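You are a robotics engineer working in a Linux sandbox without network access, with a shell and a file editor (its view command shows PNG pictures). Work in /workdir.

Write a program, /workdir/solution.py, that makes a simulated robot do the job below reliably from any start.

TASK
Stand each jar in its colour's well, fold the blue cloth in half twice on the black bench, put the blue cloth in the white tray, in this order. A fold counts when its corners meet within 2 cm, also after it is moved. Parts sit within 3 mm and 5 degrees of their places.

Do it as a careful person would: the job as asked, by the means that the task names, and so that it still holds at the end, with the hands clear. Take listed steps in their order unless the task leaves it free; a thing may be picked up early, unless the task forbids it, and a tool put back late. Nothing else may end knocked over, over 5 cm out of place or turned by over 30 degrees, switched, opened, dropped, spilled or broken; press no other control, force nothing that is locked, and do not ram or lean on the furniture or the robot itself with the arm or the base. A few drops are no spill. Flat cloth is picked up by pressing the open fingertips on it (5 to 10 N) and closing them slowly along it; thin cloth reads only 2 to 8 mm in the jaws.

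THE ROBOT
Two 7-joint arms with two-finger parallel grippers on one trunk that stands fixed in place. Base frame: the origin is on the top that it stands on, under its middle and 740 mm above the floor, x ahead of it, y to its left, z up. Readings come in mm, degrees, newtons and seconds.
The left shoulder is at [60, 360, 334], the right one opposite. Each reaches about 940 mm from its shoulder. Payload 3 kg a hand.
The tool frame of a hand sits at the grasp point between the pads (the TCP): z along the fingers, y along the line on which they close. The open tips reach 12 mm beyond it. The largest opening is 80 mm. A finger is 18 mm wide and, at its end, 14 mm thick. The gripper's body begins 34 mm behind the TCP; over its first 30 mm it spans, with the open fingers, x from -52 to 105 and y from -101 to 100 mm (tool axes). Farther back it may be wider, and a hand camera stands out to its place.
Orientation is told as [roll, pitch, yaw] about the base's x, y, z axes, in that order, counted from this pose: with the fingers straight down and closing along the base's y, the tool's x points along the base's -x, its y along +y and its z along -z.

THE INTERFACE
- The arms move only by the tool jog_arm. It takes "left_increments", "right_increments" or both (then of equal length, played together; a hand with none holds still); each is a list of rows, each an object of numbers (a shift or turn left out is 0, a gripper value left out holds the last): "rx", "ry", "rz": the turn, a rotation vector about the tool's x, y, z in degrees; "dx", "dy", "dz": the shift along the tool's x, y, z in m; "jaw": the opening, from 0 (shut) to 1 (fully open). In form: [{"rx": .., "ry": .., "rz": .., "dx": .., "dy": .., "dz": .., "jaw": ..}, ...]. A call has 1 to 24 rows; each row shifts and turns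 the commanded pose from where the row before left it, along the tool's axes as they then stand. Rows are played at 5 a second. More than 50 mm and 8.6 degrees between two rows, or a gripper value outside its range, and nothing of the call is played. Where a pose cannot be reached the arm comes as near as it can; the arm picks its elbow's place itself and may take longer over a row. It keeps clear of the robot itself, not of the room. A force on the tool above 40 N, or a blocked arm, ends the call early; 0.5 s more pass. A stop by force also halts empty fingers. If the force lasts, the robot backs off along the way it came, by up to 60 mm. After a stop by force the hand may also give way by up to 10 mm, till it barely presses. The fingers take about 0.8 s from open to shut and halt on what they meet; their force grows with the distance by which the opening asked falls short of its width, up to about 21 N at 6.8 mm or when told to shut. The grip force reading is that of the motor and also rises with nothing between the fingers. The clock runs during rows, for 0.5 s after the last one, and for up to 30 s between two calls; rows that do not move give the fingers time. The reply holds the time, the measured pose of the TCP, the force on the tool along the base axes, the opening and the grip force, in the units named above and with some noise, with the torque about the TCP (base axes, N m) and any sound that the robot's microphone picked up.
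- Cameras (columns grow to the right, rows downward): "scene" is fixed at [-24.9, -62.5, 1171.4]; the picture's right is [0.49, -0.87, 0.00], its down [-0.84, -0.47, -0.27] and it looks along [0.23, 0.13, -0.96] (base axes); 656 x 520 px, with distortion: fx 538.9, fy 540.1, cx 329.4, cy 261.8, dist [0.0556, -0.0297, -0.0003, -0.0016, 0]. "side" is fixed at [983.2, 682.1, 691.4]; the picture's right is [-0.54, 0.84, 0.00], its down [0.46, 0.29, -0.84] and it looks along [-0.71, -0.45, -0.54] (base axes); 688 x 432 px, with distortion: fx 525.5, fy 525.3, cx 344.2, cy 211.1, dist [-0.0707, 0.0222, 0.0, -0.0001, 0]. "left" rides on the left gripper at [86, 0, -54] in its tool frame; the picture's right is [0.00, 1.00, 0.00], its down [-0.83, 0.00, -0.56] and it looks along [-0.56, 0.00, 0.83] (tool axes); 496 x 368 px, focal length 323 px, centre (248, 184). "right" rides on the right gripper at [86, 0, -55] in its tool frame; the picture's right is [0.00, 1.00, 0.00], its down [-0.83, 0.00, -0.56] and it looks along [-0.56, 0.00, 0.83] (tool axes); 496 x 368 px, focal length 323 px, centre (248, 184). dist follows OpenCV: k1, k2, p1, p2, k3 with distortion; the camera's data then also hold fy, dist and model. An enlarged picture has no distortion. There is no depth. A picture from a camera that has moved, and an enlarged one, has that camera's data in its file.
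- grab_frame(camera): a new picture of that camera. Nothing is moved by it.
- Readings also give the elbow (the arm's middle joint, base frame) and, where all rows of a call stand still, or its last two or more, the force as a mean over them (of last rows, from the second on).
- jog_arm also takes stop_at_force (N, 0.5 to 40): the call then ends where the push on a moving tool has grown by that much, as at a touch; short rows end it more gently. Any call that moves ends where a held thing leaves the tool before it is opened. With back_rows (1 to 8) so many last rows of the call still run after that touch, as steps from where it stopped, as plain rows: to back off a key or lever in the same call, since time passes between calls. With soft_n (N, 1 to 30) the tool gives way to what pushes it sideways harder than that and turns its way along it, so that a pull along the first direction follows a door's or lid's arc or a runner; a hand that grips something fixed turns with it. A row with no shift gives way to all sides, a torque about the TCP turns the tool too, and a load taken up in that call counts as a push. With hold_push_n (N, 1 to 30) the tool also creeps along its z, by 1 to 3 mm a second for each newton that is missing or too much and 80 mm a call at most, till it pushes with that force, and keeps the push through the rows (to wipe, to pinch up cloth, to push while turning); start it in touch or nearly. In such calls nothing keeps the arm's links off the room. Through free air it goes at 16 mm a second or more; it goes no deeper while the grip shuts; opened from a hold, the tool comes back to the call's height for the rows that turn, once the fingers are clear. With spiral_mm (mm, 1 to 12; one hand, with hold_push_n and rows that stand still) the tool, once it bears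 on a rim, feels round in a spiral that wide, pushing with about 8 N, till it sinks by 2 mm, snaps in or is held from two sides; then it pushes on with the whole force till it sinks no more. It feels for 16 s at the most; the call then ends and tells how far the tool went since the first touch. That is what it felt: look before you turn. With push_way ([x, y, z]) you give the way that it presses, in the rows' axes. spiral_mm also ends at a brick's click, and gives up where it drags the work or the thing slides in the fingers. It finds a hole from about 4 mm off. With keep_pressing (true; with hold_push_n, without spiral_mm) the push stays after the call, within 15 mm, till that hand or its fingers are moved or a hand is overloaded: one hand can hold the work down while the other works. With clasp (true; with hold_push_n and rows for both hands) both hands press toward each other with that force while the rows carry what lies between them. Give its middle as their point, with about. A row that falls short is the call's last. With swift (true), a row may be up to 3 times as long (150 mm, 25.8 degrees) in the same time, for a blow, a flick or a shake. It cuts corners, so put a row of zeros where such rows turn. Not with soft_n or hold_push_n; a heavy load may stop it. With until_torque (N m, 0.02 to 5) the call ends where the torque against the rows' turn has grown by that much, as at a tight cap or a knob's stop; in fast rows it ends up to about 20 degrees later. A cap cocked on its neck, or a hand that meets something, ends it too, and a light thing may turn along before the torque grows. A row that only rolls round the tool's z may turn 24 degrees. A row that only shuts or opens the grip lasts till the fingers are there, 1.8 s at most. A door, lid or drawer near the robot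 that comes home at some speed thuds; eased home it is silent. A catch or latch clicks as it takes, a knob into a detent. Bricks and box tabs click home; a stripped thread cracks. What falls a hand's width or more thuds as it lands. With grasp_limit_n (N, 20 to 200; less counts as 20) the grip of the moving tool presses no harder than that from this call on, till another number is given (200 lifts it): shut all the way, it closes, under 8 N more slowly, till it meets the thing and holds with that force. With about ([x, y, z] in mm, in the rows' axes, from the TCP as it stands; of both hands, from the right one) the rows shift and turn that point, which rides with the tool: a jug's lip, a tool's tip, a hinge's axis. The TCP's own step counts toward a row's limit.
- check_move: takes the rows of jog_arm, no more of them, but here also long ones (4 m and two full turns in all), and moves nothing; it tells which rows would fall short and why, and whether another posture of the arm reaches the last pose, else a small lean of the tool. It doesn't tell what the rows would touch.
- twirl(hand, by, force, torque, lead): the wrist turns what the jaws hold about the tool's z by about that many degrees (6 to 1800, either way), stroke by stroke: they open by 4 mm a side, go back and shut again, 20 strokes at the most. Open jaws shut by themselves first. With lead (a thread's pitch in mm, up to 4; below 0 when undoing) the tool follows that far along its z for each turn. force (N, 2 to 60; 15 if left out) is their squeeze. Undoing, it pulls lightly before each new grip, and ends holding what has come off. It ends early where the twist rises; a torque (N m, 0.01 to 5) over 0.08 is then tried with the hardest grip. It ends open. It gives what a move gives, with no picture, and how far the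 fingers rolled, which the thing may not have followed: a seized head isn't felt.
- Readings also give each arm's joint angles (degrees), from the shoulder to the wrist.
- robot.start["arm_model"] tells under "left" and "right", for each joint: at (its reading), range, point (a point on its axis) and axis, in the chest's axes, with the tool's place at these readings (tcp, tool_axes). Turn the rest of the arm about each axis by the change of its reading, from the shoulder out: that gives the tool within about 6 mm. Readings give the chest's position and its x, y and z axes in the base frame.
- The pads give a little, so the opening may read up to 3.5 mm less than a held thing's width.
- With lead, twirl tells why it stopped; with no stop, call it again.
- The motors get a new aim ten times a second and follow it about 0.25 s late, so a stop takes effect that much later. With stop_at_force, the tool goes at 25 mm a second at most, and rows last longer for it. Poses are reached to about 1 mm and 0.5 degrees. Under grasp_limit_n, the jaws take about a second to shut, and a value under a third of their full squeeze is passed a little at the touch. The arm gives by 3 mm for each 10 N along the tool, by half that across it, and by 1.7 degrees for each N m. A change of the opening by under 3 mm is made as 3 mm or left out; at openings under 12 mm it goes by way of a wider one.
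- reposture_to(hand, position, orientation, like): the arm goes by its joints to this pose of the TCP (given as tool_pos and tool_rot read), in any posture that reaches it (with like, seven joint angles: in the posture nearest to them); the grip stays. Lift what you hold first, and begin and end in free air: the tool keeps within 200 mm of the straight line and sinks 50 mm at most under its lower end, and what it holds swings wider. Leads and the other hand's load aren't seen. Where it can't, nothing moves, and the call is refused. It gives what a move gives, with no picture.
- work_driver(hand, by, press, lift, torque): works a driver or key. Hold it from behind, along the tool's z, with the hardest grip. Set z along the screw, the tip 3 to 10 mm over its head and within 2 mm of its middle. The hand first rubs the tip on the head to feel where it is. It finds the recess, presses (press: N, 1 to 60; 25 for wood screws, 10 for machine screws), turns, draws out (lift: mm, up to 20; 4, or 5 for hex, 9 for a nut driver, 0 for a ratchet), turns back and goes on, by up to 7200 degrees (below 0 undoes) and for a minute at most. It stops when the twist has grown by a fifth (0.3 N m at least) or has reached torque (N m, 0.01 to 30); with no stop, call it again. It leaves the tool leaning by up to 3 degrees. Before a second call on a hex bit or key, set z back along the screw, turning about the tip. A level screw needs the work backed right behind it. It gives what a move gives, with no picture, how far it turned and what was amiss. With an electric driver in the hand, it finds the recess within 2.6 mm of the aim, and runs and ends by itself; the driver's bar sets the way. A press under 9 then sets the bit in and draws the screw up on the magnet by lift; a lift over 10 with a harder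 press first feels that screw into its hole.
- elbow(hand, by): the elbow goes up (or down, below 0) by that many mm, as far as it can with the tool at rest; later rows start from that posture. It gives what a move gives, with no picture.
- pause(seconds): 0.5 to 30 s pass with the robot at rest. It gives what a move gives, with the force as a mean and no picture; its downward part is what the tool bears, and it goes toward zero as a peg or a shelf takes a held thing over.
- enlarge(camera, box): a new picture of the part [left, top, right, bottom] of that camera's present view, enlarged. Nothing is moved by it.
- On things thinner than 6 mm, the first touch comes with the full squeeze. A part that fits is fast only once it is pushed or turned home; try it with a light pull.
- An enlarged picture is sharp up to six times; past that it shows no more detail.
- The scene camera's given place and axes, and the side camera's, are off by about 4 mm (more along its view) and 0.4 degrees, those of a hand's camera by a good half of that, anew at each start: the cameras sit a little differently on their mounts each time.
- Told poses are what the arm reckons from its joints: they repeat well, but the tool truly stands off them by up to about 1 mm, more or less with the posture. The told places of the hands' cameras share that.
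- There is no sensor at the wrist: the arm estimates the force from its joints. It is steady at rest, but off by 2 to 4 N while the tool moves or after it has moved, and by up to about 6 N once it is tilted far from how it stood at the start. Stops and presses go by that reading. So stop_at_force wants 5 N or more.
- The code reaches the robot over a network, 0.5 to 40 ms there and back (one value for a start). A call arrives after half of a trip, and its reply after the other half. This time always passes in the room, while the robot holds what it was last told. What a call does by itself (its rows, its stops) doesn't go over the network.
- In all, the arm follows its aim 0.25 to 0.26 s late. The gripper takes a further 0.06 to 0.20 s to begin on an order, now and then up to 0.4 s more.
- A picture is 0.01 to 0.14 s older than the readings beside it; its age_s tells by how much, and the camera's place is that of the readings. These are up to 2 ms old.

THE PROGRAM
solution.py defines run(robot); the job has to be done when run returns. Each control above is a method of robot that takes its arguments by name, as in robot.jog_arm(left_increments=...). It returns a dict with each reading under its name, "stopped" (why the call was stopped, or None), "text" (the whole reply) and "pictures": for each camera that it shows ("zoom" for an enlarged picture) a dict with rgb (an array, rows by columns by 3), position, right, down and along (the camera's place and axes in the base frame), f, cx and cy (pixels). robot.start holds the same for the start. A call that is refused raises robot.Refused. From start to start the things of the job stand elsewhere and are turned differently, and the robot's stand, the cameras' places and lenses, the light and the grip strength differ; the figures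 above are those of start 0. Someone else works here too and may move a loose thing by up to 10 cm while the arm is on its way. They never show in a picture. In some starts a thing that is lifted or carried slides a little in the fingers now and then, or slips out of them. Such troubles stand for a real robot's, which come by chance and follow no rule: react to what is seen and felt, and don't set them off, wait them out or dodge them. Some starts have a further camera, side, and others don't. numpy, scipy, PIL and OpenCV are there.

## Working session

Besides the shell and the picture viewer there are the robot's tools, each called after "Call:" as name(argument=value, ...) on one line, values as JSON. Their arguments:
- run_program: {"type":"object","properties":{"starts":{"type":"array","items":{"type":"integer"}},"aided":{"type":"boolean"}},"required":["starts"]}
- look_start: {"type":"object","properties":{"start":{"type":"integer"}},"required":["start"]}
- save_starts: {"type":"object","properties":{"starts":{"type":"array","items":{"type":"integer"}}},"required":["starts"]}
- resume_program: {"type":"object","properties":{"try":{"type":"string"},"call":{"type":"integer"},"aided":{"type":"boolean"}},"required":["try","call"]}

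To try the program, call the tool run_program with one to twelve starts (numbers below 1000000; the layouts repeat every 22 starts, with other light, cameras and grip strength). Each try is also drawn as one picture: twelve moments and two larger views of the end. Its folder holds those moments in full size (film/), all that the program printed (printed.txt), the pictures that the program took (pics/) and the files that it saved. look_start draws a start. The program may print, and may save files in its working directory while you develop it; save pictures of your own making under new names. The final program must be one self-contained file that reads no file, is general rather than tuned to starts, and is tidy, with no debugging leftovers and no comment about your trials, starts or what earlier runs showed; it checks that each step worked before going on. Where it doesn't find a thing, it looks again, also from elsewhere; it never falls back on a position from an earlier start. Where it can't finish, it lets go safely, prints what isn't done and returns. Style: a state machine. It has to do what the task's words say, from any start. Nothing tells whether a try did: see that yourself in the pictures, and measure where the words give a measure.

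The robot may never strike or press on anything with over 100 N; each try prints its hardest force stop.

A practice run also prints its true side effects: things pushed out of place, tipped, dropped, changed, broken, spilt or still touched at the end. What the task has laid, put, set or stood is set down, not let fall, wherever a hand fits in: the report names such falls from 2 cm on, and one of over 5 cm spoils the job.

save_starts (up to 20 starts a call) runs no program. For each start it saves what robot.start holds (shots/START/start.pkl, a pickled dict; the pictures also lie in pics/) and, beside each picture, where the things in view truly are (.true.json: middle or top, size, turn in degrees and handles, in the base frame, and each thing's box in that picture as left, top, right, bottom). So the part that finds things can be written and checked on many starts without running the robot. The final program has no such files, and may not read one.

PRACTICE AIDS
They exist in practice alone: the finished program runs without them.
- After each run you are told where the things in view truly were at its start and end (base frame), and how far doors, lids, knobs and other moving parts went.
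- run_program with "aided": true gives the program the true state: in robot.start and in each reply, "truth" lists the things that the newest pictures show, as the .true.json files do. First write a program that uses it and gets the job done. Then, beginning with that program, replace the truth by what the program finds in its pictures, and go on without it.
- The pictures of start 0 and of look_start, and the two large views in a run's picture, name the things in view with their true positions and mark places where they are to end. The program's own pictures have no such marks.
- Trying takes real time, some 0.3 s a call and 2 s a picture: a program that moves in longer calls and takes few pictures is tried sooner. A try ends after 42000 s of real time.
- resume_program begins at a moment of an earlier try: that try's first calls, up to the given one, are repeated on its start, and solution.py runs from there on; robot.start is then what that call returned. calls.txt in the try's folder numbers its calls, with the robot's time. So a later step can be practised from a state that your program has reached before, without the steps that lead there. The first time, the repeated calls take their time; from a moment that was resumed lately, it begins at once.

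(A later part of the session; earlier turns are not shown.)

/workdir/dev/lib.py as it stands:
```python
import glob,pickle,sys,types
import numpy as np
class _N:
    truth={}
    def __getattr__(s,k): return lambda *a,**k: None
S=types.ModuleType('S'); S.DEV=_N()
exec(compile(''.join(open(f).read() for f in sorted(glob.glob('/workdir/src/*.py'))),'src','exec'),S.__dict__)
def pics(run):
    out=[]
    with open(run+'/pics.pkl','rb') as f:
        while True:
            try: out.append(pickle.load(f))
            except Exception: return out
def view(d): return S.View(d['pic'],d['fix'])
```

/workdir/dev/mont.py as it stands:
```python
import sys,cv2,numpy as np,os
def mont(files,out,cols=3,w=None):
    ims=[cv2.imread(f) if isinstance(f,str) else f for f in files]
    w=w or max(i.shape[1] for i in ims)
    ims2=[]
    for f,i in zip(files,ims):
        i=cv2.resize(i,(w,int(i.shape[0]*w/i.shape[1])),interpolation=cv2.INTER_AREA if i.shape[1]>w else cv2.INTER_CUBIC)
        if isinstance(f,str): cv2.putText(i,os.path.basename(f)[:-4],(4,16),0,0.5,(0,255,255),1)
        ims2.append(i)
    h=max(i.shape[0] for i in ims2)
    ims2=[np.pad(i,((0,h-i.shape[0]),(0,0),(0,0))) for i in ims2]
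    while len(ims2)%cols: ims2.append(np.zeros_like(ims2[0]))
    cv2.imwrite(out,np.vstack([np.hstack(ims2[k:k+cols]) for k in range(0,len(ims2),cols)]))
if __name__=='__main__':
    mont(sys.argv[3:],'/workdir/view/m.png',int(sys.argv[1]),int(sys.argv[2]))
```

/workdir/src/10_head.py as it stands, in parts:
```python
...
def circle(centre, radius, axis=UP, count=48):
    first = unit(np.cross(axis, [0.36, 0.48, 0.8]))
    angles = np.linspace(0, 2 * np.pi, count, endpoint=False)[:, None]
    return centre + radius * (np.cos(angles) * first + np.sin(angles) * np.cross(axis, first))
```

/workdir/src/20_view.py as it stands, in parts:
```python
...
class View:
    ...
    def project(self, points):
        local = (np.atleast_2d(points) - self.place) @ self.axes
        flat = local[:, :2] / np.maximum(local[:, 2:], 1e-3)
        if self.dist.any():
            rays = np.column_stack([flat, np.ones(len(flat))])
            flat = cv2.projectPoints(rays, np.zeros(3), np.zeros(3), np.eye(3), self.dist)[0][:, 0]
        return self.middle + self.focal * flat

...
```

Call:
run_program(starts=[0,3,13,18,4], aided=true)

```text
start 0: the program crashed; ended at 134 s after 136 calls; force stops 0; side effects: pressed on wally- with the arm or base; picture: runs/008_start0/film.png
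truly, at the start (base frame, mm): rough paste jar middle [458.0, -19.0, 22.0], turned 77.0 degrees; coarse paste jar middle [306.0, 77.0, 22.0], turned -15.0 degrees; medium paste jar middle [220.0, -320.0, 22.0], turned -169.0 degrees; fine paste jar middle [330.0, -69.0, 22.0], turned 76.0 degrees; blue cloth middle [294.0, 280.0, 19.0], its own corners [[286.0, 163.0, 1.0], [239.0, 288.0, 1.0], [284.0, 389.0, 1.0], [322.0, 305.0, 61.0]], 26% lying open; black bench top [150.0, 200.0, 0.0], turned 90.0 degrees; tray top [339.0, 538.0, 4.0], turned 101.0 degrees; white tray middle [339.0, 538.0, 15.0], turned 101.0 degrees; paste holder middle [200.0, -120.0, 12.0], turned 90.0 degrees
truly, at the end (base frame, mm): rough paste jar middle [196.0, -210.0, 28.0], turned 62.0 degrees; coarse paste jar middle [196.0, -150.0, 28.0], turned -30.0 degrees; medium paste jar middle [196.0, -90.0, 28.0], turned -154.0 degrees; fine paste jar middle [196.0, -29.0, 28.0], turned 61.0 degrees; blue cloth middle [294.0, 280.0, 19.0], its own corners [[286.0, 163.0, 1.0], [239.0, 288.0, 1.0], [284.0, 389.0, 1.0], [322.0, 305.0, 61.0]], 26% lying open; black bench top [150.0, 200.0, 0.0], turned 90.0 degrees; tray top [339.0, 538.0, 4.0], turned 101.0 degrees; paste holder middle [200.0, -120.0, 12.0], turned 90.0 degrees; white tray middle [339.0, 538.0, 15.0], turned 101.0 degrees
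Traceback (most recent call last):
  File "solution.py", line 677, in run
    pinch(A,{'left':(g,R)},w=70)
    ~~~~~^^^^^^^^^^^^^^^^^^^^^^^
  File "solution.py", line 655, in pinch
    A.move({h:[at(xy,110,R),at(xy,35,R)] for h,(xy,R) in places.items()},opening=w)
    ~~~~~~^^^^^^^^^^^^^^^^^^^^^^^^^^^^^^^^^^^^^^^^^^^^^^^^^^^^^^^^^^^^^^^^^^^^^^^^^
  File "solution.py", line 356, in move
    raise Trouble("a move ended early: %s" % stopped)
<run_path>.Trouble: a move ended early: stopped in row 16 (left hand): the arm was blocked (upper arm on something outside); the commanded pose is now the measured one

start 3: the program ran to its end; ended at 215 s after 175 calls; force stops 0; side effects: none; picture: runs/008_start3/film.png
truly, at the start (base frame, mm): rough paste jar middle [371.0, -95.0, 22.0], turned -80.0 degrees; coarse paste jar middle [446.0, -146.0, 22.0], turned 13.0 degrees; medium paste jar middle [338.0, -217.0, 22.0], turned 34.0 degrees; fine paste jar middle [271.0, 12.0, 22.0], turned -176.0 degrees; blue cloth middle [297.0, 198.0, 22.0], its own corners [[275.0, 81.0, 1.0], [271.0, 218.0, 1.0], [353.0, 297.0, 1.0], [248.0, 239.0, 26.0]], 19% lying open; black bench top [150.0, 200.0, 0.0], turned 90.0 degrees; tray top [331.0, 557.0, 4.0], turned 84.0 degrees; white tray middle [331.0, 557.0, 15.0], turned 84.0 degrees
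truly, at the end (base frame, mm): rough paste jar middle [196.0, -210.0, 28.0], turned -94.0 degrees; coarse paste jar middle [196.0, -150.0, 28.0], turned -1.0 degrees; medium paste jar middle [196.0, -90.0, 28.0], turned 26.0 degrees; fine paste jar middle [196.0, -30.0, 28.0], turned -161.0 degrees; blue cloth middle [383.0, 71.0, 8.0], its own corners [[318.0, -128.0, 1.0], [429.0, 95.0, 1.0], [360.0, 296.0, 7.0], [524.0, 65.0, 1.0]], 45% lying open; black bench top [150.0, 200.0, 0.0], turned 90.0 degrees; tray top [331.0, 557.0, 4.0], turned 84.0 degrees; paste holder middle [200.0, -120.0, 12.0], turned 90.0 degrees

start 13: the program ran to its end; ended at 225 s after 215 calls; force stops 0; side effects: none; picture: runs/008_start13/film.png
truly, at the start (base frame, mm): rough paste jar middle [379.0, -88.0, 22.0], turned 0.0 degrees; coarse paste jar middle [198.0, -287.0, 22.0], turned -145.0 degrees; medium paste jar middle [334.0, -218.0, 22.0], turned -38.0 degrees; fine paste jar middle [310.0, -38.0, 22.0], turned -144.0 degrees; blue cloth middle [327.0, 195.0, 24.0], its own corners [[317.0, 86.0, 1.0], [287.0, 211.0, 1.0], [361.0, 308.0, 1.0], [311.0, 187.0, 51.0]], 20% lying open; black bench top [150.0, 200.0, 0.0], turned 90.0 degrees; tray top [363.0, 520.0, 4.0], turned 82.0 degrees; white tray middle [363.0, 520.0, 15.0], turned 82.0 degrees
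truly, at the end (base frame, mm): rough paste jar middle [196.0, -210.0, 28.0], turned -15.0 degrees; coarse paste jar middle [195.0, -150.0, 28.0], turned -145.0 degrees; medium paste jar middle [196.0, -90.0, 28.0], turned -53.0 degrees; fine paste jar middle [195.0, -30.0, 28.0], turned -158.0 degrees; blue cloth middle [364.0, -90.0, 11.0], its own corners [[377.0, -255.0, 1.0], [422.0, -77.0, 11.0], [275.0, 89.0, 6.0], [407.0, 32.0, 1.0]], 42% lying open; black bench top [150.0, 200.0, 0.0], turned 90.0 degrees; tray top [363.0, 520.0, 4.0], turned 82.0 degrees; paste holder middle [200.0, -120.0, 12.0], turned 90.0 degrees

start 18: the program ran to its end; ended at 248 s after 191 calls; force stops 0; side effects: none; picture: runs/008_start18/film.png
truly, at the start (base frame, mm): rough paste jar middle [277.0, -219.0, 22.0], turned -94.0 degrees; coarse paste jar middle [246.0, -307.0, 22.0], turned -79.0 degrees; medium paste jar middle [454.0, 29.0, 22.0], turned 46.0 degrees; fine paste jar middle [166.0, 131.0, 22.0], turned 53.0 degrees; blue cloth middle [359.0, 218.0, 21.0], its own corners [[336.0, 104.0, 1.0], [309.0, 231.0, 3.0], [375.0, 321.0, 1.0], [329.0, 242.0, 58.0]], 19% lying open; black bench top [150.0, 200.0, 0.0], turned 90.0 degrees; tray top [297.0, 576.0, 4.0], turned 87.0 degrees; white tray middle [297.0, 576.0, 15.0], turned 87.0 degrees
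truly, at the end (base frame, mm): rough paste jar middle [196.0, -210.0, 28.0], turned -34.0 degrees; coarse paste jar middle [195.0, -150.0, 28.0], turned -94.0 degrees; medium paste jar middle [196.0, -90.0, 28.0], turned 30.0 degrees; fine paste jar middle [196.0, -30.0, 28.0], turned 33.0 degrees; blue cloth middle [389.0, 110.0, 11.0], its own corners [[388.0, -94.0, 1.0], [397.0, 153.0, 1.0], [424.0, 305.0, 1.0], [383.0, 85.0, 1.0]], 44% lying open; black bench top [150.0, 200.0, 0.0], turned 90.0 degrees; tray top [297.0, 576.0, 4.0], turned 87.0 degrees; paste holder middle [200.0, -120.0, 12.0], turned 90.0 degrees

start 4: the program ran to its end; ended at 232 s after 185 calls; force stops 0; side effects: none; picture: runs/008_start4/film.png
truly, at the start (base frame, mm): rough paste jar middle [246.0, 75.0, 23.0], turned -139.0 degrees; coarse paste jar middle [296.0, -350.0, 22.0], turned -60.0 degrees; medium paste jar middle [317.0, 22.0, 22.0], turned -111.0 degrees; fine paste jar middle [426.0, -206.0, 22.0], turned 172.0 degrees; blue cloth middle [266.0, 177.0, 20.0], its own corners [[261.0, 82.0, 1.0], [228.0, 200.0, 1.0], [238.0, 293.0, 1.0], [267.0, 243.0, 26.0]], 24% lying open; black bench top [150.0, 150.0, 0.0], turned 90.0 degrees; tray top [305.0, 498.0, 4.0], turned 55.0 degrees
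truly, at the end (base frame, mm): rough paste jar middle [195.0, -259.0, 28.0], turned -108.0 degrees; coarse paste jar middle [195.0, -199.0, 28.0], turned -75.0 degrees; medium paste jar middle [195.0, -138.0, 28.0], turned -130.0 degrees; fine paste jar middle [196.0, -79.0, 28.0], turned 157.0 degrees; blue cloth middle [413.0, -107.0, 8.0], its own corners [[393.0, -314.0, 1.0], [414.0, -55.0, 1.0], [425.0, 94.0, 1.0], [457.0, -63.0, 1.0]], 41% lying open; black bench top [150.0, 150.0, 0.0], turned 90.0 degrees; tray top [305.0, 498.0, 4.0], turned 55.0 degrees
```

```bash
cd /workdir; for s in 0 3 13 18 4; do echo == $s; grep -v '^  t\|^STATE\|^released\|^  pic [0-9]* [a-z]*$' runs/008_start$s/log.txt | sed 's/array(//g; s/)//g' | cut -c1-150 | tail -42; grep '^  t' runs/008_start$s/log.txt | tail -1 | cut -c1-20; done
```

```text
== 0
survey {'green': [194.5, -30.2], 'yellow': [193.9, -87.9], 'red': [ 194.2, -148.8], 'purple': [ 194.2, -209.5]} {} set(
  pic 28 right [[286, 163, 1], [239, 288, 1], [284, 389, 1], [322, 305, 61]] 61.0 0.26
  pic 29 left [[286, 163, 1], [239, 288, 1], [284, 389, 1], [322, 305, 61]] 61.0 0.26
survey {'green': [194.5, -30.2], 'yellow': [193.9, -87.9], 'red': [ 194.2, -148.8], 'purple': [ 194.2, -209.5]} {} set(
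  pic 30 right [[286, 163, 1], [239, 288, 1], [284, 389, 1], [322, 305, 61]] 61.0 0.26
  pic 31 left [[286, 163, 1], [239, 288, 1], [284, 389, 1], [322, 305, 61]] 61.0 0.26
survey {'green': [194.5, -30.2], 'yellow': [193.9, -87.9], 'red': [ 194.2, -148.8], 'purple': [ 194.2, -209.5]} {} set(
  pic 32 right [[286, 163, 1], [239, 288, 1], [284, 389, 1], [322, 305, 61]] 61.0 0.26
  pic 33 left [[286, 163, 1], [239, 288, 1], [284, 389, 1], [322, 305, 61]] 61.0 0.26
survey {'green': [194.4, -30.2], 'yellow': [193.9, -87.9], 'red': [ 194.2, -148.8], 'purple': [ 194.2, -209.5]} {} set(
  pic 34 right [[286, 163, 1], [239, 288, 1], [284, 389, 1], [322, 305, 61]] 61.0 0.26
  pic 35 left [[286, 163, 1], [239, 288, 1], [284, 389, 1], [322, 305, 61]] 61.0 0.26
survey {'green': [194.4, -30.2], 'yellow': [194.4, -87.9], 'red': [ 194.7, -148.7], 'purple': [ 194.6, -209.4]} {} set(
  pic 36 right [[286, 163, 1], [239, 288, 1], [284, 389, 1], [322, 305, 61]] 61.0 0.26
  pic 37 left [[286, 163, 1], [239, 288, 1], [284, 389, 1], [322, 305, 61]] 61.0 0.26
survey {'green': [194.4, -30.2], 'yellow': [194.4, -87.9], 'red': [ 194.7, -148.7], 'purple': [ 194.6, -209.4]} {} set(
  pic 38 right [[286, 163, 1], [239, 288, 1], [284, 389, 1], [322, 305, 61]] 61.0 0.26
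  pic 39 left [[286, 163, 1], [239, 288, 1], [284, 389, 1], [322, 305, 61]] 61.0 0.26
survey {'green': [194.4, -30.2], 'yellow': [194.4, -87.9], 'red': [ 194.7, -148.7], 'purple': [ 194.6, -209.4]} {} set(
  pic 40 right [[286, 163, 1], [239, 288, 1], [284, 389, 1], [322, 305, 61]] 61.0 0.26
  pic 41 left [[286, 163, 1], [239, 288, 1], [284, 389, 1], [322, 305, 61]] 61.0 0.26
survey {'green': [194.5, -30.3], 'yellow': [194.4, -87.9], 'red': [ 194.7, -148.7], 'purple': [ 194.6, -209.4]} {} set(
  pic 42 right [[286, 163, 1], [239, 288, 1], [284, 389, 1], [322, 305, 61]] 61.0 0.26
  pic 43 left [[286, 163, 1], [239, 288, 1], [284, 389, 1], [322, 305, 61]] 61.0 0.26
survey {'green': [194.5, -30.3], 'yellow': [194.5, -87.8], 'red': [ 194.6, -148.7], 'purple': [ 194.6, -209.3]} {} set(
  pic 44 right [[286, 163, 1], [239, 288, 1], [284, 389, 1], [322, 305, 61]] 61.0 0.26
  pic 45 left [[286, 163, 1], [239, 288, 1], [284, 389, 1], [322, 305, 61]] 61.0 0.26
survey {'green': [194.5, -30.3], 'yellow': [194.5, -87.8], 'red': [ 194.6, -148.7], 'purple': [ 194.6, -209.3]} {} set(
  pic 46 right [[286, 163, 1], [239, 288, 1], [284, 389, 1], [322, 305, 61]] 61.0 0.26
  pic 47 left [[286, 163, 1], [239, 288, 1], [284, 389, 1], [322, 305, 61]] 61.0 0.26
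survey {'green': [194.5, -30.3], 'yellow': [194.5, -87.8], 'red': [ 194.6, -148.7], 'purple': [ 194.6, -209.3]} {} set(
  pic 48 right [[286, 163, 1], [239, 288, 1], [284, 389, 1], [322, 305, 61]] 61.0 0.26
  pic 49 left [[286, 163, 1], [239, 288, 1], [284, 389, 1], [322, 305, 61]] 61.0 0.26
survey {'green': [194.6, -30.1], 'yellow': [194.5, -87.8], 'red': [ 194.6, -148.7], 'purple': [ 194.6, -209.3]} {} set(
  pic 50 right [[286, 163, 1], [239, 288, 1], [284, 389, 1], [322, 305, 61]] 61.0 0.26
  pic 51 left [[286, 163, 1], [239, 288, 1], [284, 389, 1], [322, 305, 61]] 61.0 0.26
survey {'green': [194.6, -30.1], 'yellow': [194.1, -88.2], 'red': [ 194.4, -148.9], 'purple': [ 194.4, -209.8]} {} set(
  pic 52 right [[286, 163, 1], [239, 288, 1], [284, 389, 1], [322, 305, 61]] 61.0 0.26
  pic 53 left [[286, 163, 1], [239, 288, 1], [284, 389, 1], [322, 305, 61]] 61.0 0.26
survey {'green': [194.6, -30.1], 'yellow': [194.1, -88.2], 'red': [ 194.4, -148.9], 'purple': [ 194.4, -209.8]} {} set(
JARS False
  pic 54 left [[286, 163, 1], [239, 288, 1], [284, 389, 1], [322, 305, 61]] 61.0 0.26
  t133.7 (11s) L [25
== 3
  pic 37 right [[275, 81, 1], [271, 218, 1], [353, 297, 1], [248, 239, 26]] 72.0 0.19
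  pic 38 left [[275, 81, 1], [271, 218, 1], [353, 297, 1], [248, 239, 26]] 72.0 0.19
survey {'green': [195.9, -29.8], 'yellow': [192.9, -95.7], 'red': [ 193.4, -152.5], 'purple': [ 193.2, -213.3]} {} set(
  pic 39 right [[275, 81, 1], [271, 218, 1], [353, 297, 1], [248, 239, 26]] 72.0 0.19
  pic 40 left [[275, 81, 1], [271, 218, 1], [353, 297, 1], [248, 239, 26]] 72.0 0.19
survey {'green': [195.9, -29.8], 'yellow': [192.9, -95.7], 'red': [ 193.4, -152.5], 'purple': [ 193.2, -213.3]} {} set(
  pic 41 right [[275, 81, 1], [271, 218, 1], [353, 297, 1], [248, 239, 26]] 72.0 0.19
  pic 42 left [[275, 81, 1], [271, 218, 1], [353, 297, 1], [248, 239, 26]] 72.0 0.19
survey {'green': [195.9, -29.8], 'yellow': [192.9, -95.7], 'red': [ 193.4, -152.5], 'purple': [ 193.2, -213.3]} {} set(
  pic 43 right [[275, 81, 1], [271, 218, 1], [353, 297, 1], [248, 239, 26]] 72.0 0.19
  pic 44 left [[275, 81, 1], [271, 218, 1], [353, 297, 1], [248, 239, 26]] 72.0 0.19
survey {'green': [195.9, -29.8], 'yellow': [193. , -95.8], 'red': [ 193.5, -152.7], 'purple': [ 193.2, -213.3]} {} set(
  pic 45 right [[275, 81, 1], [271, 218, 1], [353, 297, 1], [248, 239, 26]] 72.0 0.19
  pic 46 left [[275, 81, 1], [271, 218, 1], [353, 297, 1], [248, 239, 26]] 72.0 0.19
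survey {'green': [195.9, -29.8], 'yellow': [193. , -95.8], 'red': [ 193.5, -152.7], 'purple': [ 193.2, -213.3]} {} set(
  pic 47 right [[275, 81, 1], [271, 218, 1], [353, 297, 1], [248, 239, 26]] 72.0 0.19
  pic 48 left [[275, 81, 1], [271, 218, 1], [353, 297, 1], [248, 239, 26]] 72.0 0.19
survey {'green': [195.9, -29.8], 'yellow': [193. , -95.8], 'red': [ 193.5, -152.7], 'purple': [ 193.2, -213.3]} {} set(
  pic 49 right [[275, 81, 1], [271, 218, 1], [353, 297, 1], [248, 239, 26]] 72.0 0.19
  pic 50 left [[275, 81, 1], [271, 218, 1], [353, 297, 1], [248, 239, 26]] 72.0 0.19
survey {'green': [193. , -33.8], 'yellow': [193. , -95.8], 'red': [ 193.5, -152.7], 'purple': [ 193.2, -213.3]} {} set(
  pic 51 right [[275, 81, 1], [271, 218, 1], [353, 297, 1], [248, 239, 26]] 72.0 0.19
  pic 52 left [[275, 81, 1], [271, 218, 1], [353, 297, 1], [248, 239, 26]] 72.0 0.19
survey {'green': [193. , -33.8], 'yellow': [193.4, -95.9], 'red': [ 193.8, -152.9], 'purple': [ 193.3, -213.5]} {} set(
  pic 53 right [[275, 81, 1], [271, 218, 1], [353, 297, 1], [248, 239, 26]] 72.0 0.19
  pic 54 left [[275, 81, 1], [271, 218, 1], [353, 297, 1], [248, 239, 26]] 72.0 0.19
survey {'green': [193.7, -31.8], 'yellow': [193.1, -92.2], 'red': [ 192.7, -152.7], 'purple': [ 192.6, -213.8]} {} set(
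  pic 55 right [[275, 81, 1], [271, 218, 1], [353, 297, 1], [248, 239, 26]] 72.0 0.19
  pic 56 left [[275, 81, 1], [271, 218, 1], [353, 297, 1], [248, 239, 26]] 72.0 0.19
survey {'green': [193.7, -31.8], 'yellow': [193.1, -92.2], 'red': [ 192.7, -152.7], 'purple': [ 192.6, -213.8]} {} set(
JARS False
  pic 57 left [[275, 81, 1], [271, 218, 1], [353, 297, 1], [248, 239, 26]] 72.0 0.19
pinched [3.8]
  pic 58 left [[403, -302, 1], [339, -154, 1], [329, 39, 1], [424, -112, 29]] 46.0 0.42
tip [325.1  38.7] [ 0.5 -0.9] len 315.40472497897736 var 0
pinched [2.2]
  pic 59 left [[403, -301, 1], [339, -154, 1], [326, 38, 12], [420, -112, 28]] 44.0 0.39
  pic 60 left [[314, -123, 7], [431, 101, 1], [362, 299, 4], [526, 65, 1]] 35.0 0.45
tip [ 307.6 -128.1] [-0.  1.] len 416.35520670244193 var 1
pinched [0.0]
  pic 61 right [[320, -121, 1], [429, 96, 1], [360, 296, 7], [524, 65, 1]] 33.0 0.44
  pic 62 left [[318, -128, 1], [429, 95, 1], [360, 296, 7], [524, 65, 1]] 32.0 0.45
  t214.7 (14s) L [42
== 13
  pic 32 right [[317, 86, 1], [287, 211, 1], [361, 308, 1], [311, 187, 51]] 55.0 0.2
  pic 33 left [[317, 86, 1], [287, 211, 1], [361, 308, 1], [311, 187, 51]] 55.0 0.2
survey {'green': [196.1, -29.8], 'yellow': [195.5, -89.4], 'red': [ 195.6, -149.3], 'purple': [ 196.1, -209.6]} {} set(
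  pic 34 right [[317, 86, 1], [287, 211, 1], [361, 308, 1], [311, 187, 51]] 55.0 0.2
  pic 35 left [[317, 86, 1], [287, 211, 1], [361, 308, 1], [311, 187, 51]] 55.0 0.2
survey {'green': [196.1, -29.8], 'yellow': [195.5, -89.4], 'red': [ 195.4, -149.1], 'purple': [ 195.9, -209.5]} {} set(
  pic 36 right [[317, 86, 1], [287, 211, 1], [361, 308, 1], [311, 187, 51]] 55.0 0.2
  pic 37 left [[317, 86, 1], [287, 211, 1], [361, 308, 1], [311, 187, 51]] 55.0 0.2
survey {'green': [196.1, -29.8], 'yellow': [195.5, -89.4], 'red': [ 195.4, -149.1], 'purple': [ 195.9, -209.5]} {} set(
  pic 38 right [[317, 86, 1], [287, 211, 1], [361, 308, 1], [311, 187, 51]] 55.0 0.2
  pic 39 left [[317, 86, 1], [287, 211, 1], [361, 308, 1], [311, 187, 51]] 55.0 0.2
survey {'green': [196.1, -29.8], 'yellow': [195.5, -89.4], 'red': [ 195.4, -149.1], 'purple': [ 195.9, -209.5]} {} set(
  pic 40 right [[317, 86, 1], [287, 211, 1], [361, 308, 1], [311, 187, 51]] 55.0 0.2
  pic 41 left [[317, 86, 1], [287, 211, 1], [361, 308, 1], [311, 187, 51]] 55.0 0.2
survey {'green': [196.2, -29.6], 'yellow': [195.5, -89.4], 'red': [ 195.4, -149.1], 'purple': [ 195.9, -209.5]} {} set(
  pic 42 right [[317, 86, 1], [287, 211, 1], [361, 308, 1], [311, 187, 51]] 55.0 0.2
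  pic 43 left [[317, 86, 1], [287, 211, 1], [361, 308, 1], [311, 187, 51]] 55.0 0.2
survey {'green': [196.2, -29.6], 'yellow': [195.6, -89.2], 'red': [ 195.5, -149.1], 'purple': [ 196. , -209.3]} {} set(
  pic 44 right [[317, 86, 1], [287, 211, 1], [361, 308, 1], [311, 187, 51]] 55.0 0.2
  pic 45 left [[317, 86, 1], [287, 211, 1], [361, 308, 1], [311, 187, 51]] 55.0 0.2
survey {'green': [196.2, -29.6], 'yellow': [195.6, -89.2], 'red': [ 195.5, -149.1], 'purple': [ 196. , -209.3]} {} set(
  pic 46 right [[317, 86, 1], [287, 211, 1], [361, 308, 1], [311, 187, 51]] 55.0 0.2
  pic 47 left [[317, 86, 1], [287, 211, 1], [361, 308, 1], [311, 187, 51]] 55.0 0.2
survey {'green': [196.2, -29.6], 'yellow': [195.6, -89.2], 'red': [ 195.5, -149.1], 'purple': [ 196. , -209.3]} {} set(
  pic 48 right [[317, 86, 1], [287, 211, 1], [361, 308, 1], [311, 187, 51]] 55.0 0.2
  pic 49 left [[317, 86, 1], [287, 211, 1], [361, 308, 1], [311, 187, 51]] 55.0 0.2
survey {'green': [196. , -29.3], 'yellow': [195.6, -89.2], 'red': [ 195.5, -149.1], 'purple': [ 196. , -209.3]} {} set(
  pic 50 right [[317, 86, 1], [287, 211, 1], [361, 308, 1], [311, 187, 51]] 55.0 0.2
  pic 51 left [[317, 86, 1], [287, 211, 1], [361, 308, 1], [311, 187, 51]] 55.0 0.2
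survey {'green': [196. , -29.3], 'yellow': [195.6, -89.8], 'red': [ 195.7, -149.9], 'purple': [ 196.1, -210. ]} {} set(
JARS False
  pic 52 left [[317, 86, 1], [287, 211, 1], [361, 308, 1], [311, 187, 51]] 55.0 0.2
pinched [3.7]
  pic 53 left [[389, -295, 1], [403, -93, 1], [307, 74, 4], [448, -87, 2]] 52.0 0.39
tip [303.7  74.4] [ 0.2 -1. ] len 355.01806649026577 var 1
pinched [1.8]
  pic 54 left [[365, -277, 1], [401, -78, 1], [303, 54, 1], [448, -78, 2]] 50.0 0.4
  pic 55 left [[481, -43, 1], [351, 87, 1], [354, 304, 14], [428, 90, 36]] 46.0 0.41
tip [481.5 -43.5] [-0.1  1. ] len 336.2075001303343 var 2
pinched [2.8]
  pic 56 right [[483, -66, 1], [353, 82, 1], [369, 293, 14], [429, 67, 32]] 44.0 0.41
  pic 57 left [[377, -255, 1], [422, -77, 11], [275, 89, 6], [407, 32, 1]] 47.0 0.42
  t224.6 (8s) L [420
== 18
  pic 32 right [[336, 104, 1], [309, 231, 3], [375, 321, 1], [329, 242, 58]] 69.0 0.19
  pic 33 left [[336, 104, 1], [309, 231, 3], [375, 321, 1], [329, 242, 58]] 69.0 0.19
survey {'green': [195.2, -30.9], 'yellow': [194.9, -87.8], 'red': [ 194.7, -148.6], 'purple': [ 194.7, -209.5]} {} set(
  pic 34 right [[336, 104, 1], [309, 231, 3], [375, 321, 1], [329, 242, 58]] 69.0 0.19
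  pic 35 left [[336, 104, 1], [309, 231, 3], [375, 321, 1], [329, 242, 58]] 69.0 0.19
survey {'green': [195.2, -30.9], 'yellow': [194.9, -87.8], 'red': [ 194.7, -148.6], 'purple': [ 194.7, -209.5]} {} set(
  pic 36 right [[336, 104, 1], [309, 231, 3], [375, 321, 1], [329, 242, 58]] 69.0 0.19
  pic 37 left [[336, 104, 1], [309, 231, 3], [375, 321, 1], [329, 242, 58]] 69.0 0.19
survey {'green': [195.2, -30.9], 'yellow': [194.8, -88.2], 'red': [ 195. , -148.8], 'purple': [ 195. , -209.7]} {} set(
  pic 38 right [[336, 104, 1], [309, 231, 3], [375, 321, 1], [329, 242, 58]] 69.0 0.19
  pic 39 left [[336, 104, 1], [309, 231, 3], [375, 321, 1], [329, 242, 58]] 69.0 0.19
survey {'green': [195.2, -30.9], 'yellow': [194.8, -88.2], 'red': [ 195. , -148.8], 'purple': [ 195. , -209.7]} {} set(
  pic 40 right [[336, 104, 1], [309, 231, 3], [375, 321, 1], [329, 242, 58]] 69.0 0.19
  pic 41 left [[336, 104, 1], [309, 231, 3], [375, 321, 1], [329, 242, 58]] 69.0 0.19
survey {'green': [195.2, -30.9], 'yellow': [194.8, -88.2], 'red': [ 195. , -148.8], 'purple': [ 195. , -209.7]} {} set(
  pic 42 right [[336, 104, 1], [309, 231, 3], [375, 321, 1], [329, 242, 58]] 69.0 0.19
  pic 43 left [[336, 104, 1], [309, 231, 3], [375, 321, 1], [329, 242, 58]] 69.0 0.19
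survey {'green': [195.2, -30.9], 'yellow': [194.8, -88.2], 'red': [ 195. , -148.8], 'purple': [ 195. , -209.7]} {} set(
  pic 44 right [[336, 104, 1], [309, 231, 3], [375, 321, 1], [329, 242, 58]] 69.0 0.19
  pic 45 left [[336, 104, 1], [309, 231, 3], [375, 321, 1], [329, 242, 58]] 69.0 0.19
survey {'green': [195.2, -30.9], 'yellow': [194.7, -87.8], 'red': [ 194.6, -148.5], 'purple': [ 194.6, -209.6]} {} set(
  pic 46 right [[336, 104, 1], [309, 231, 3], [375, 321, 1], [329, 242, 58]] 69.0 0.19
  pic 47 left [[336, 104, 1], [309, 231, 3], [375, 321, 1], [329, 242, 58]] 69.0 0.19
survey {'green': [195.2, -30.9], 'yellow': [194.7, -87.8], 'red': [ 194.6, -148.5], 'purple': [ 194.6, -209.6]} {} set(
  pic 48 right [[336, 104, 1], [309, 231, 3], [375, 321, 1], [329, 242, 58]] 69.0 0.19
  pic 49 left [[336, 104, 1], [309, 231, 3], [375, 321, 1], [329, 242, 58]] 69.0 0.19
survey {'green': [195.2, -30.9], 'yellow': [194.7, -87.8], 'red': [ 194.6, -148.5], 'purple': [ 194.6, -209.6]} {} set(
  pic 50 right [[336, 104, 1], [309, 231, 3], [375, 321, 1], [329, 242, 58]] 69.0 0.19
  pic 51 left [[336, 104, 1], [309, 231, 3], [375, 321, 1], [329, 242, 58]] 69.0 0.19
survey {'green': [195.3, -30.9], 'yellow': [194.7, -87.8], 'red': [ 194.6, -148.5], 'purple': [ 194.6, -209.6]} {} set(
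JARS False
  pic 52 left [[336, 104, 1], [309, 231, 3], [375, 321, 1], [329, 242, 58]] 69.0 0.19
pinched [6.4]
  pic 53 left [[387, -290, 1], [303, -102, 2], [333, 82, 1], [432, -3, 15]] 35.0 0.43
tip [363.3 104.7] [-0.3 -1. ] len 375.6579182217759 var 0
pinched [2.4]
  pic 54 left [[393, -288, 1], [302, -102, 2], [332, 93, 1], [410, 2, 19]] 36.0 0.42
  pic 55 left [[384, -92, 1], [393, 159, 2], [427, 313, 1], [383, 86, 1]] 39.0 0.45
tip [383.7 -90.8] [-0.  1.] len 370.85376247570366 var 1
pinched [0.0]
  pic 56 right [[385, -68, 1], [397, 153, 1], [423, 305, 1], [383, 85, 1]] 37.0 0.42
  pic 57 left [[388, -94, 1], [397, 153, 1], [424, 305, 1], [383, 85, 1]] 40.0 0.44
  t247.7 (10s) L [42
== 4
  pic 39 right [[255, 80, 1], [228, 200, 1], [238, 293, 1], [266, 241, 26]] 64.0 0.24
  pic 40 left [[255, 80, 1], [228, 200, 1], [238, 293, 1], [266, 241, 26]] 64.0 0.24
survey {'green': [196.1, -80.2], 'yellow': [ 200.3, -137.8], 'red': [ 200.3, -197.4], 'purple': [ 200. , -257.4]} {} set(
  pic 41 right [[255, 80, 1], [228, 200, 1], [238, 293, 1], [266, 241, 26]] 64.0 0.24
  pic 42 left [[255, 80, 1], [228, 200, 1], [238, 293, 1], [266, 241, 26]] 64.0 0.24
survey {'green': [196.1, -80.2], 'yellow': [ 200.3, -137.8], 'red': [ 200.3, -197.4], 'purple': [ 200. , -257.4]} {} set(
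  pic 43 right [[255, 80, 1], [228, 200, 1], [238, 293, 1], [266, 241, 26]] 64.0 0.24
  pic 44 left [[255, 80, 1], [228, 200, 1], [238, 293, 1], [266, 241, 26]] 64.0 0.24
survey {'green': [196.1, -80.2], 'yellow': [ 200.3, -137.8], 'red': [ 200.3, -197.4], 'purple': [ 200. , -257.4]} {} set(
  pic 45 right [[255, 80, 1], [228, 200, 1], [238, 293, 1], [266, 241, 26]] 64.0 0.24
  pic 46 left [[255, 80, 1], [228, 200, 1], [238, 293, 1], [266, 241, 26]] 64.0 0.24
survey {'green': [200.2, -77.4], 'yellow': [ 200. , -137.5], 'red': [ 200.1, -197.2], 'purple': [ 199.8, -257.3]} {} set(
  pic 47 right [[255, 80, 1], [228, 200, 1], [238, 293, 1], [266, 241, 26]] 64.0 0.24
  pic 48 left [[255, 80, 1], [228, 200, 1], [238, 293, 1], [266, 241, 26]] 64.0 0.24
survey {'green': [200.2, -77.4], 'yellow': [ 200. , -137.5], 'red': [ 200.1, -197.2], 'purple': [ 199.8, -257.3]} {} set(
  pic 49 right [[255, 80, 1], [228, 200, 1], [238, 293, 1], [266, 241, 26]] 64.0 0.24
  pic 50 left [[255, 80, 1], [228, 200, 1], [238, 293, 1], [266, 241, 26]] 64.0 0.24
survey {'green': [200.2, -77.4], 'yellow': [ 200. , -137.5], 'red': [ 200.1, -197.2], 'purple': [ 199.8, -257.3]} {} set(
  pic 51 right [[255, 80, 1], [228, 200, 1], [238, 293, 1], [266, 241, 26]] 64.0 0.24
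  pic 52 left [[255, 80, 1], [228, 200, 1], [238, 293, 1], [266, 241, 26]] 64.0 0.24
survey {'green': [200.2, -77.4], 'yellow': [ 200. , -137.5], 'red': [ 200.1, -197.2], 'purple': [ 199.8, -257.3]} {} set(
  pic 53 right [[255, 80, 1], [228, 200, 1], [238, 293, 1], [266, 241, 26]] 64.0 0.24
  pic 54 left [[255, 80, 1], [228, 200, 1], [238, 293, 1], [266, 241, 26]] 64.0 0.24
survey {'green': [200.2, -77.4], 'yellow': [ 200. , -137.5], 'red': [ 200.1, -197.1], 'purple': [ 199.7, -257.1]} {} set(
  pic 55 right [[255, 80, 1], [228, 200, 1], [238, 293, 1], [266, 241, 26]] 64.0 0.24
  pic 56 left [[255, 80, 1], [228, 200, 1], [238, 293, 1], [266, 241, 26]] 64.0 0.24
survey {'green': [200.2, -77.4], 'yellow': [ 200. , -137.5], 'red': [ 200.1, -197.1], 'purple': [ 199.7, -257.1]} {} set(
  pic 57 right [[255, 80, 1], [228, 200, 1], [238, 293, 1], [266, 241, 26]] 64.0 0.24
  pic 58 left [[255, 80, 1], [228, 200, 1], [238, 293, 1], [266, 241, 26]] 64.0 0.24
survey {'green': [200.2, -77.4], 'yellow': [ 200. , -137.5], 'red': [ 200.1, -197.1], 'purple': [ 199.7, -257.1]} {} set(
JARS False
  pic 59 left [[255, 80, 1], [228, 200, 1], [238, 293, 1], [266, 241, 26]] 64.0 0.24
pinched [6.5]
  pic 60 left [[427, -289, 1], [405, -153, 1], [440, 17, 1], [445, -152, 2]] 43.0 0.35
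tip [441.5  15.9] [-0. -1.] len 290.4781389360468 var 1
pinched [0.0]
  pic 61 left [[428, -289, 1], [404, -149, 1], [440, -6, 1], [446, -150, 1]] 41.0 0.35
  pic 62 left [[428, -289, 1], [404, -149, 1], [437, 16, 1], [446, -150, 1]] 41.0 0.36
tip [ 416.1 -313.8] [-0.6  0.8] len 594.4066509277246 var 2
pinched [3.2]
  pic 63 right [[392, -335, 12], [405, -152, 1], [433, 15, 1], [447, -151, 1]] 34.0 0.39
  pic 64 left [[393, -314, 1], [414, -55, 1], [425, 94, 1], [457, -63, 1]] 35.0 0.41
  t232.3 (7s) L [422
```

```bash
cd /workdir; grep '^  t' runs/008_start0/log.txt | tail -3 | cut -c1-130; grep '^  t' runs/008_start0/log.txt | head -45 | tail -8| cut -c1-110; echo; sed -n '/JARS/,$p' runs/008_start3/log.txt | cut -c1-105 | head -32; cd dev; python3 - <<'E'
from lib import *
from mont import mont
import cv2
ims=[]
for s in (3,13,18,4):
    P=pics('/workdir/runs/008_start%d'%s)[-6:]
    for k in (1,2,3,4,5):
        d=P[k]; im=cv2.cvtColor(d['pic']['rgb'],cv2.COLOR_RGB2BGR).copy()
        c=[t for t in d['truth'] if 'cloth' in t['name']][0]
        for i,p in enumerate(view(d).project(np.array(c['own_corners']))): cv2.circle(im,tuple(int(x) for x in p),3,[(0,0,255),(0,255,255),(0,255,0),(255,0,255)][i],-1)
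        ims.append(im)
mont(ims,'/workdir/view/m.png',5,400)
E
```

```text
  t125.5 (13s) L [440,418,361][0,34,0] F[0,0,0] o59.6 q[-57,-12,48,121,1,100,-12] R [439,-111,360][0,34,0] F[-1,0,0] o60.1 q[66,2,
  t129.7 (18s) L [372,202,387][0,34,0] F[0,0,1] o79.7 q[-44,-29,54,125,24,109,0] R [401,-580,480][0,0,0] F[0,0,0] o79.9 q[41,-52,-
  t133.7 (11s) L [257,192,108][0,0,-109] F[-1,3,1] o69.7 q[-16,-53,84,174,79,54,-116] R [401,-580,481][0,0,0] F[0,1,0] o79.9 q[41,
  t62.5 (3s) L [219,-322,62][0,0,-135] F[0,1,1] o60.1 q[46,56,39,87,-42,52,-36] R [401,-578,480][0,0,0] F[0,0,
  t64.1 (4s) L [220,-321,38][0,0,-135] F[-1,1,2] o60.1 q[46,59,38,86,-43,51,-36] R [401,-579,480][0,0,0] F[0,0
  t65.7 (10s) L [220,-321,38][0,0,-135] F[-2,0,2] o32.8 q[46,59,38,86,-43,51,-36] R [401,-579,480][0,0,0] F[0,
  t69.1 (16s) L [195,-89,75][0,0,-120] F[0,2,1] o32.8 q[24,25,44,140,-40,27,-19] R [401,-578,480][0,0,0] F[0,0
  t70.0 (6s) L [196,-89,68][0,0,-120] F[0,1,1] o32.8 q[25,26,42,140,-41,26,-18] R [401,-579,480][0,0,0] F[0,0,
  t71.8 (9s) L [196,-90,56][0,0,-120] F[-2,0,2] o32.8 q[27,28,40,139,-44,26,-16] R [401,-579,480][0,0,0] F[0,0
  t73.3 (8s) L [196,-90,45][0,0,-120] F[-2,0,2] o32.8 q[29,29,38,138,-46,25,-14] R [401,-579,480][0,0,0] F[0,0
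  t74.2 (3s) L [196,-90,45][0,0,-120] F[-2,0,2] o45.6 q[29,29,38,138,-46,25,-14] R [401,-579,480][0,0,0] F[0,0

JARS False
  t131.8 (9s) L [372,200,388][0,34,0] F[0,1,0] o79.5 q[-17,-19,33,126,17,104,11] R [402,-582,478][0,0,0] 
  pic 57 left [[275, 81, 1], [271, 218, 1], [353, 297, 1], [248, 239, 26]] 72.0 0.19
  t136.0 (13s) L [276,103,36][0,0,-108] F[2,1,1] o69.6 q[21,15,17,161,-48,6,-22] R [402,-581,478][0,0,0] 
  t138.0 (20s) L [276,102,15][0,0,-108] F[1,2,5] o69.4 q[29,20,8,158,-57,3,-15] R [402,-581,478][0,0,0] F
  t144.5 (86s) L [275,102,15][0,0,-108] F[-1,1,8] o3.8 q[30,20,7,158,-57,3,-14] R [402,-581,478][0,0,0] F
pinched [3.8]
  t148.0 (52s) L [390,202,438][0,0,-108] F[0,1,-2] o3.5 q[0,-38,19,136,12,80,-95] R [402,-581,478][0,0,0]
  t149.1 (11s) L [390,202,438][0,0,-108] F[0,1,-2] o3.5 q[1,-38,19,136,12,80,-94] R [402,-581,478][0,0,0]
  t153.4 (53s) L [390,-269,15][0,0,-108] F[-2,1,2] o3.5 q[40,59,28,82,-34,48,-28] R [402,-581,478][0,0,0]
  t154.5 (14s) L [390,-269,15][0,0,-108] F[-2,1,0] o49.6 q[40,59,28,82,-34,47,-28] R [402,-581,478][0,0,0
  t156.2 (15s) L [391,-270,88][0,0,-108] F[1,-1,-1] o49.6 q[37,52,33,85,-33,53,-28] R [402,-581,478][0,0,
  t156.9 (3s) L [390,-270,110][0,0,-108] F[2,-1,-1] o49.6 q[36,50,34,85,-32,54,-28] R [402,-581,478][0,0,
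  t160.9 (11s) L [423,50,387][0,34,0] F[-1,0,-2] o79.5 q[9,4,24,105,17,100,32] R [399,-580,480][0,0,0] F[
  pic 58 left [[403, -302, 1], [339, -154, 1], [329, 39, 1], [424, -112, 29]] 46.0 0.42
tip [325.1  38.7] [ 0.5 -0.9] len 315.40472497897736 var 0
  t163.7 (11s) L [338,15,35][0,0,-60] F[0,2,2] o43.5 q[28,23,18,145,-28,15,12] R [400,-581,480][0,0,0] F[
  t165.7 (14s) L [339,15,14][0,0,-60] F[0,0,3] o43.5 q[31,27,14,144,-31,12,14] R [400,-581,480][0,0,0] F[
  t173.6 (97s) L [339,15,14][0,0,-60] F[0,-1,8] o2.2 q[31,26,14,144,-31,12,15] R [400,-581,480][0,0,0] F[
pinched [2.2]
  pic 59 left [[403, -301, 1], [339, -154, 1], [326, 38, 12], [420, -112, 28]] 44.0 0.39
  t176.7 (40s) L [390,-189,438][0,0,-60] F[1,1,-2] o2.2 q[28,18,38,83,-11,83,6] R [400,-581,480][0,0,0] F
  t177.8 (12s) L [390,-189,438][0,0,-60] F[1,1,-1] o2.2 q[28,18,38,83,-11,83,6] R [400,-581,480][0,0,0] F
  t182.1 (49s) L [389,279,15][0,0,-60] F[-1,0,5] o2.2 q[7,19,0,162,-27,-1,-26] R [400,-581,480][0,0,0] F[
  t183.2 (14s) L [390,280,15][0,0,-60] F[-1,0,6] o50.1 q[6,19,0,162,-27,-1,-26] R [400,-581,480][0,0,0] F
  t184.1 (8s) L [389,279,88][0,0,-60] F[0,0,-1] o50.2 q[-16,0,30,167,2,13,-47] R [400,-581,480][0,0,0] F[
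  t184.8 (2s) L [390,279,111][0,0,-60] F[0,-1,-2] o50.2 q[-14,-6,30,167,11,18,-54] R [400,-581,480][0,0,0
  t187.2 (5s) L [422,48,387][0,34,0] F[1,1,-3] o80.0 q[-9,5,43,105,15,100,34] R [400,-581,480][0,0,0] F[0
  pic 60 left [[314, -123, 7], [431, 101, 1], [362, 299, 4], [526, 65, 1]] 35.0 0.45
tip [ 307.6 -128.1] [-0.  1.] len 416.35520670244193 var 1
  t190.2 (10s) L [401,579,480][0,0,0] F[0,0,1] o80.0 q[-30,-28,-2,124,-1,83,-32] R [400,-580,480][0,0,0] 
  t193.7 (10s) L [401,579,480][0,0,0] F[0,1,1] o80.0 q[-30,-28,-2,124,-1,83,-32] R [307,-95,33][0,0,1] F[
```

View /workdir/view/m.png

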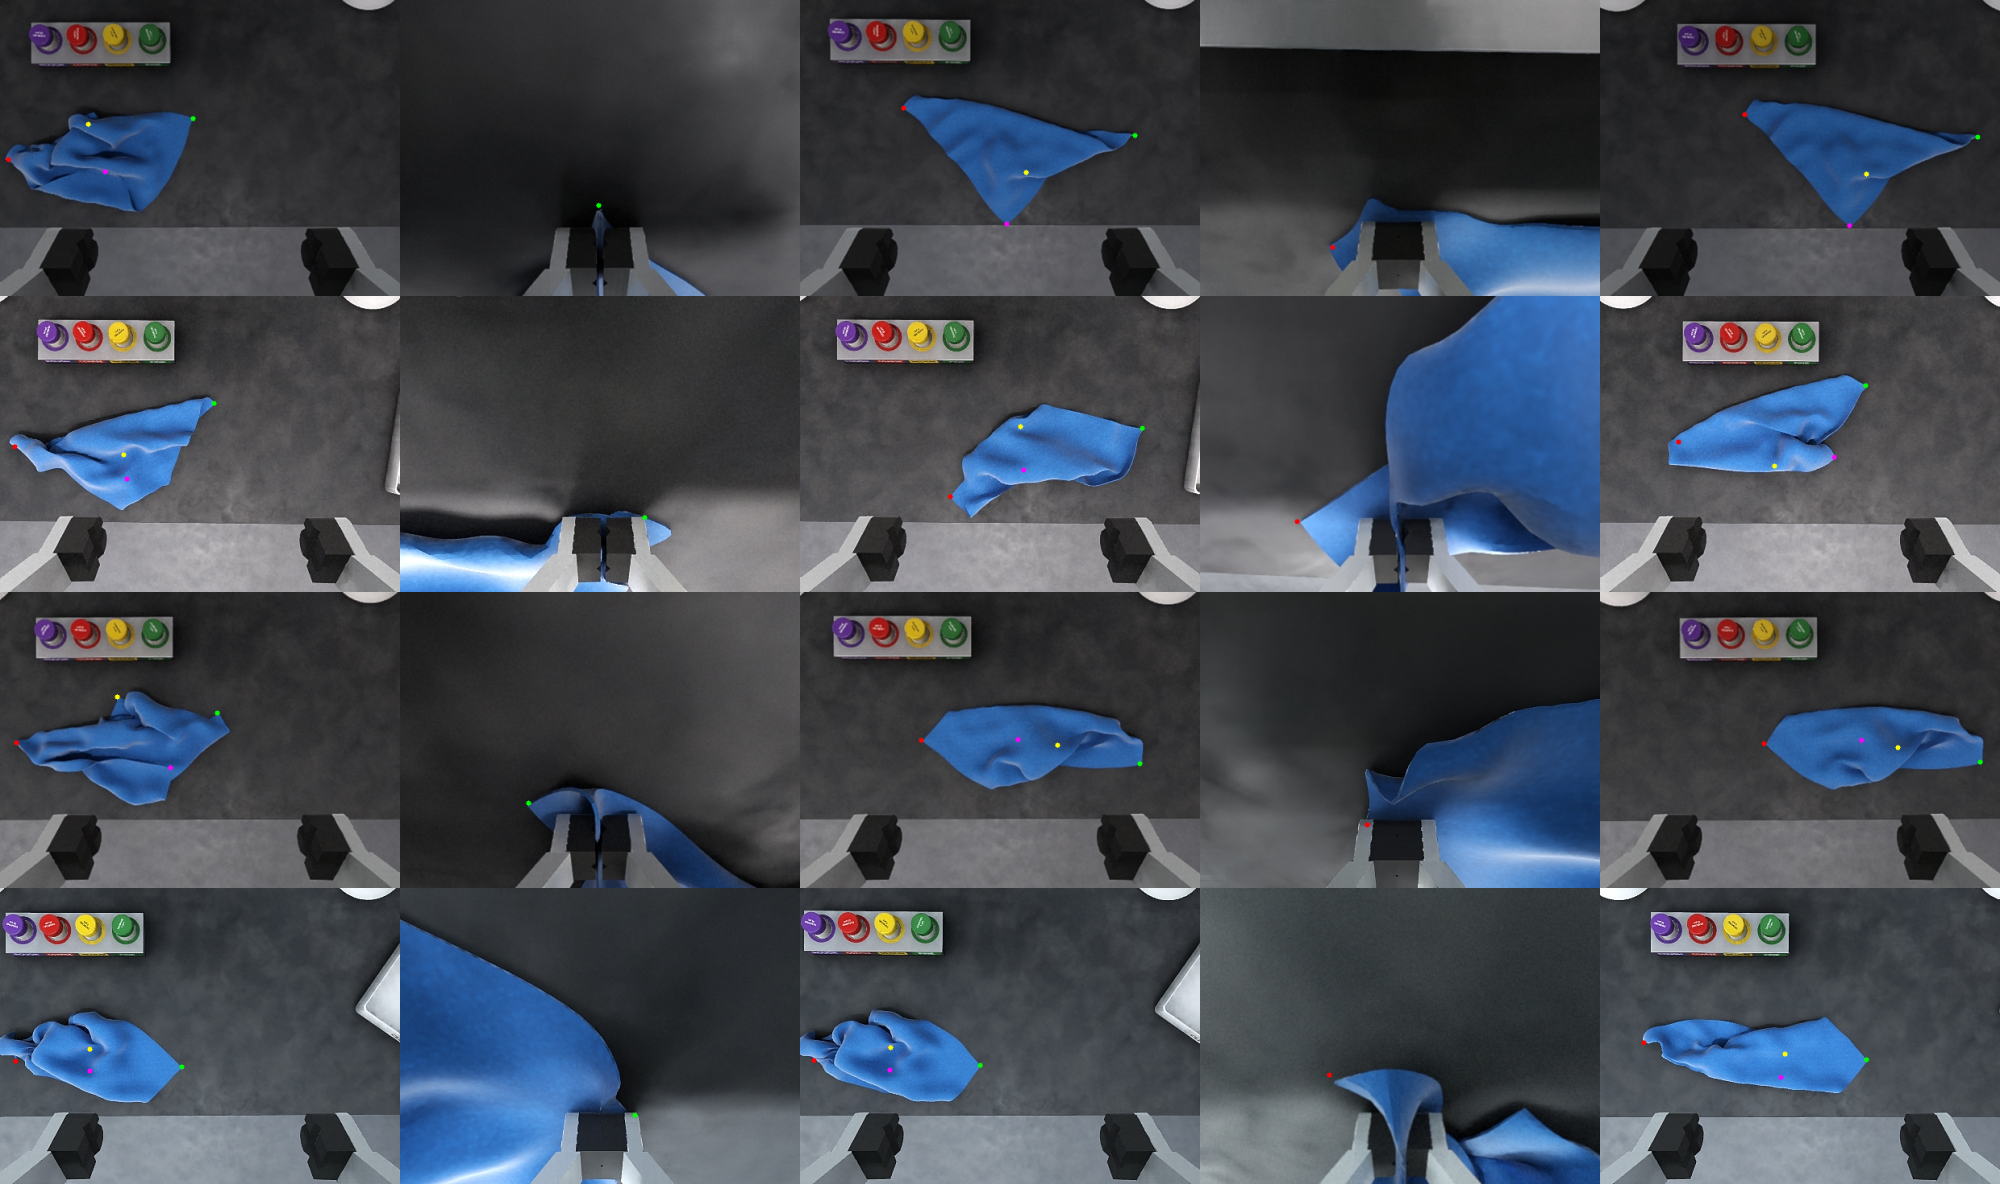

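```bash
cd /workdir; python3 - <<'E'
import pickle,numpy as np
s=pickle.load(open('shots/0/start.pkl','rb'))
m=s['arm_model']['left']
print(m.keys() if isinstance(m,dict) else type(m))
for j in m['joints']: print(j)
print(m['tcp'],m['tool_axes'])
import glob
for k in range(22):
    s=pickle.load(open(f'shots/{k}/start.pkl','rb')); print(k,np.round(s['left_tool_pos']),np.round(s['right_tool_pos']),s['chest position'],end=' | ' if k%2==0 else '\n')
E
```

```text
dict_keys(['at', 'range', 'point', 'axis', 'slides', 'tcp', 'tool_axes'])Traceback (most recent call last):
  File "<stdin>", line 5, in <module>
KeyError: 'joints'
```

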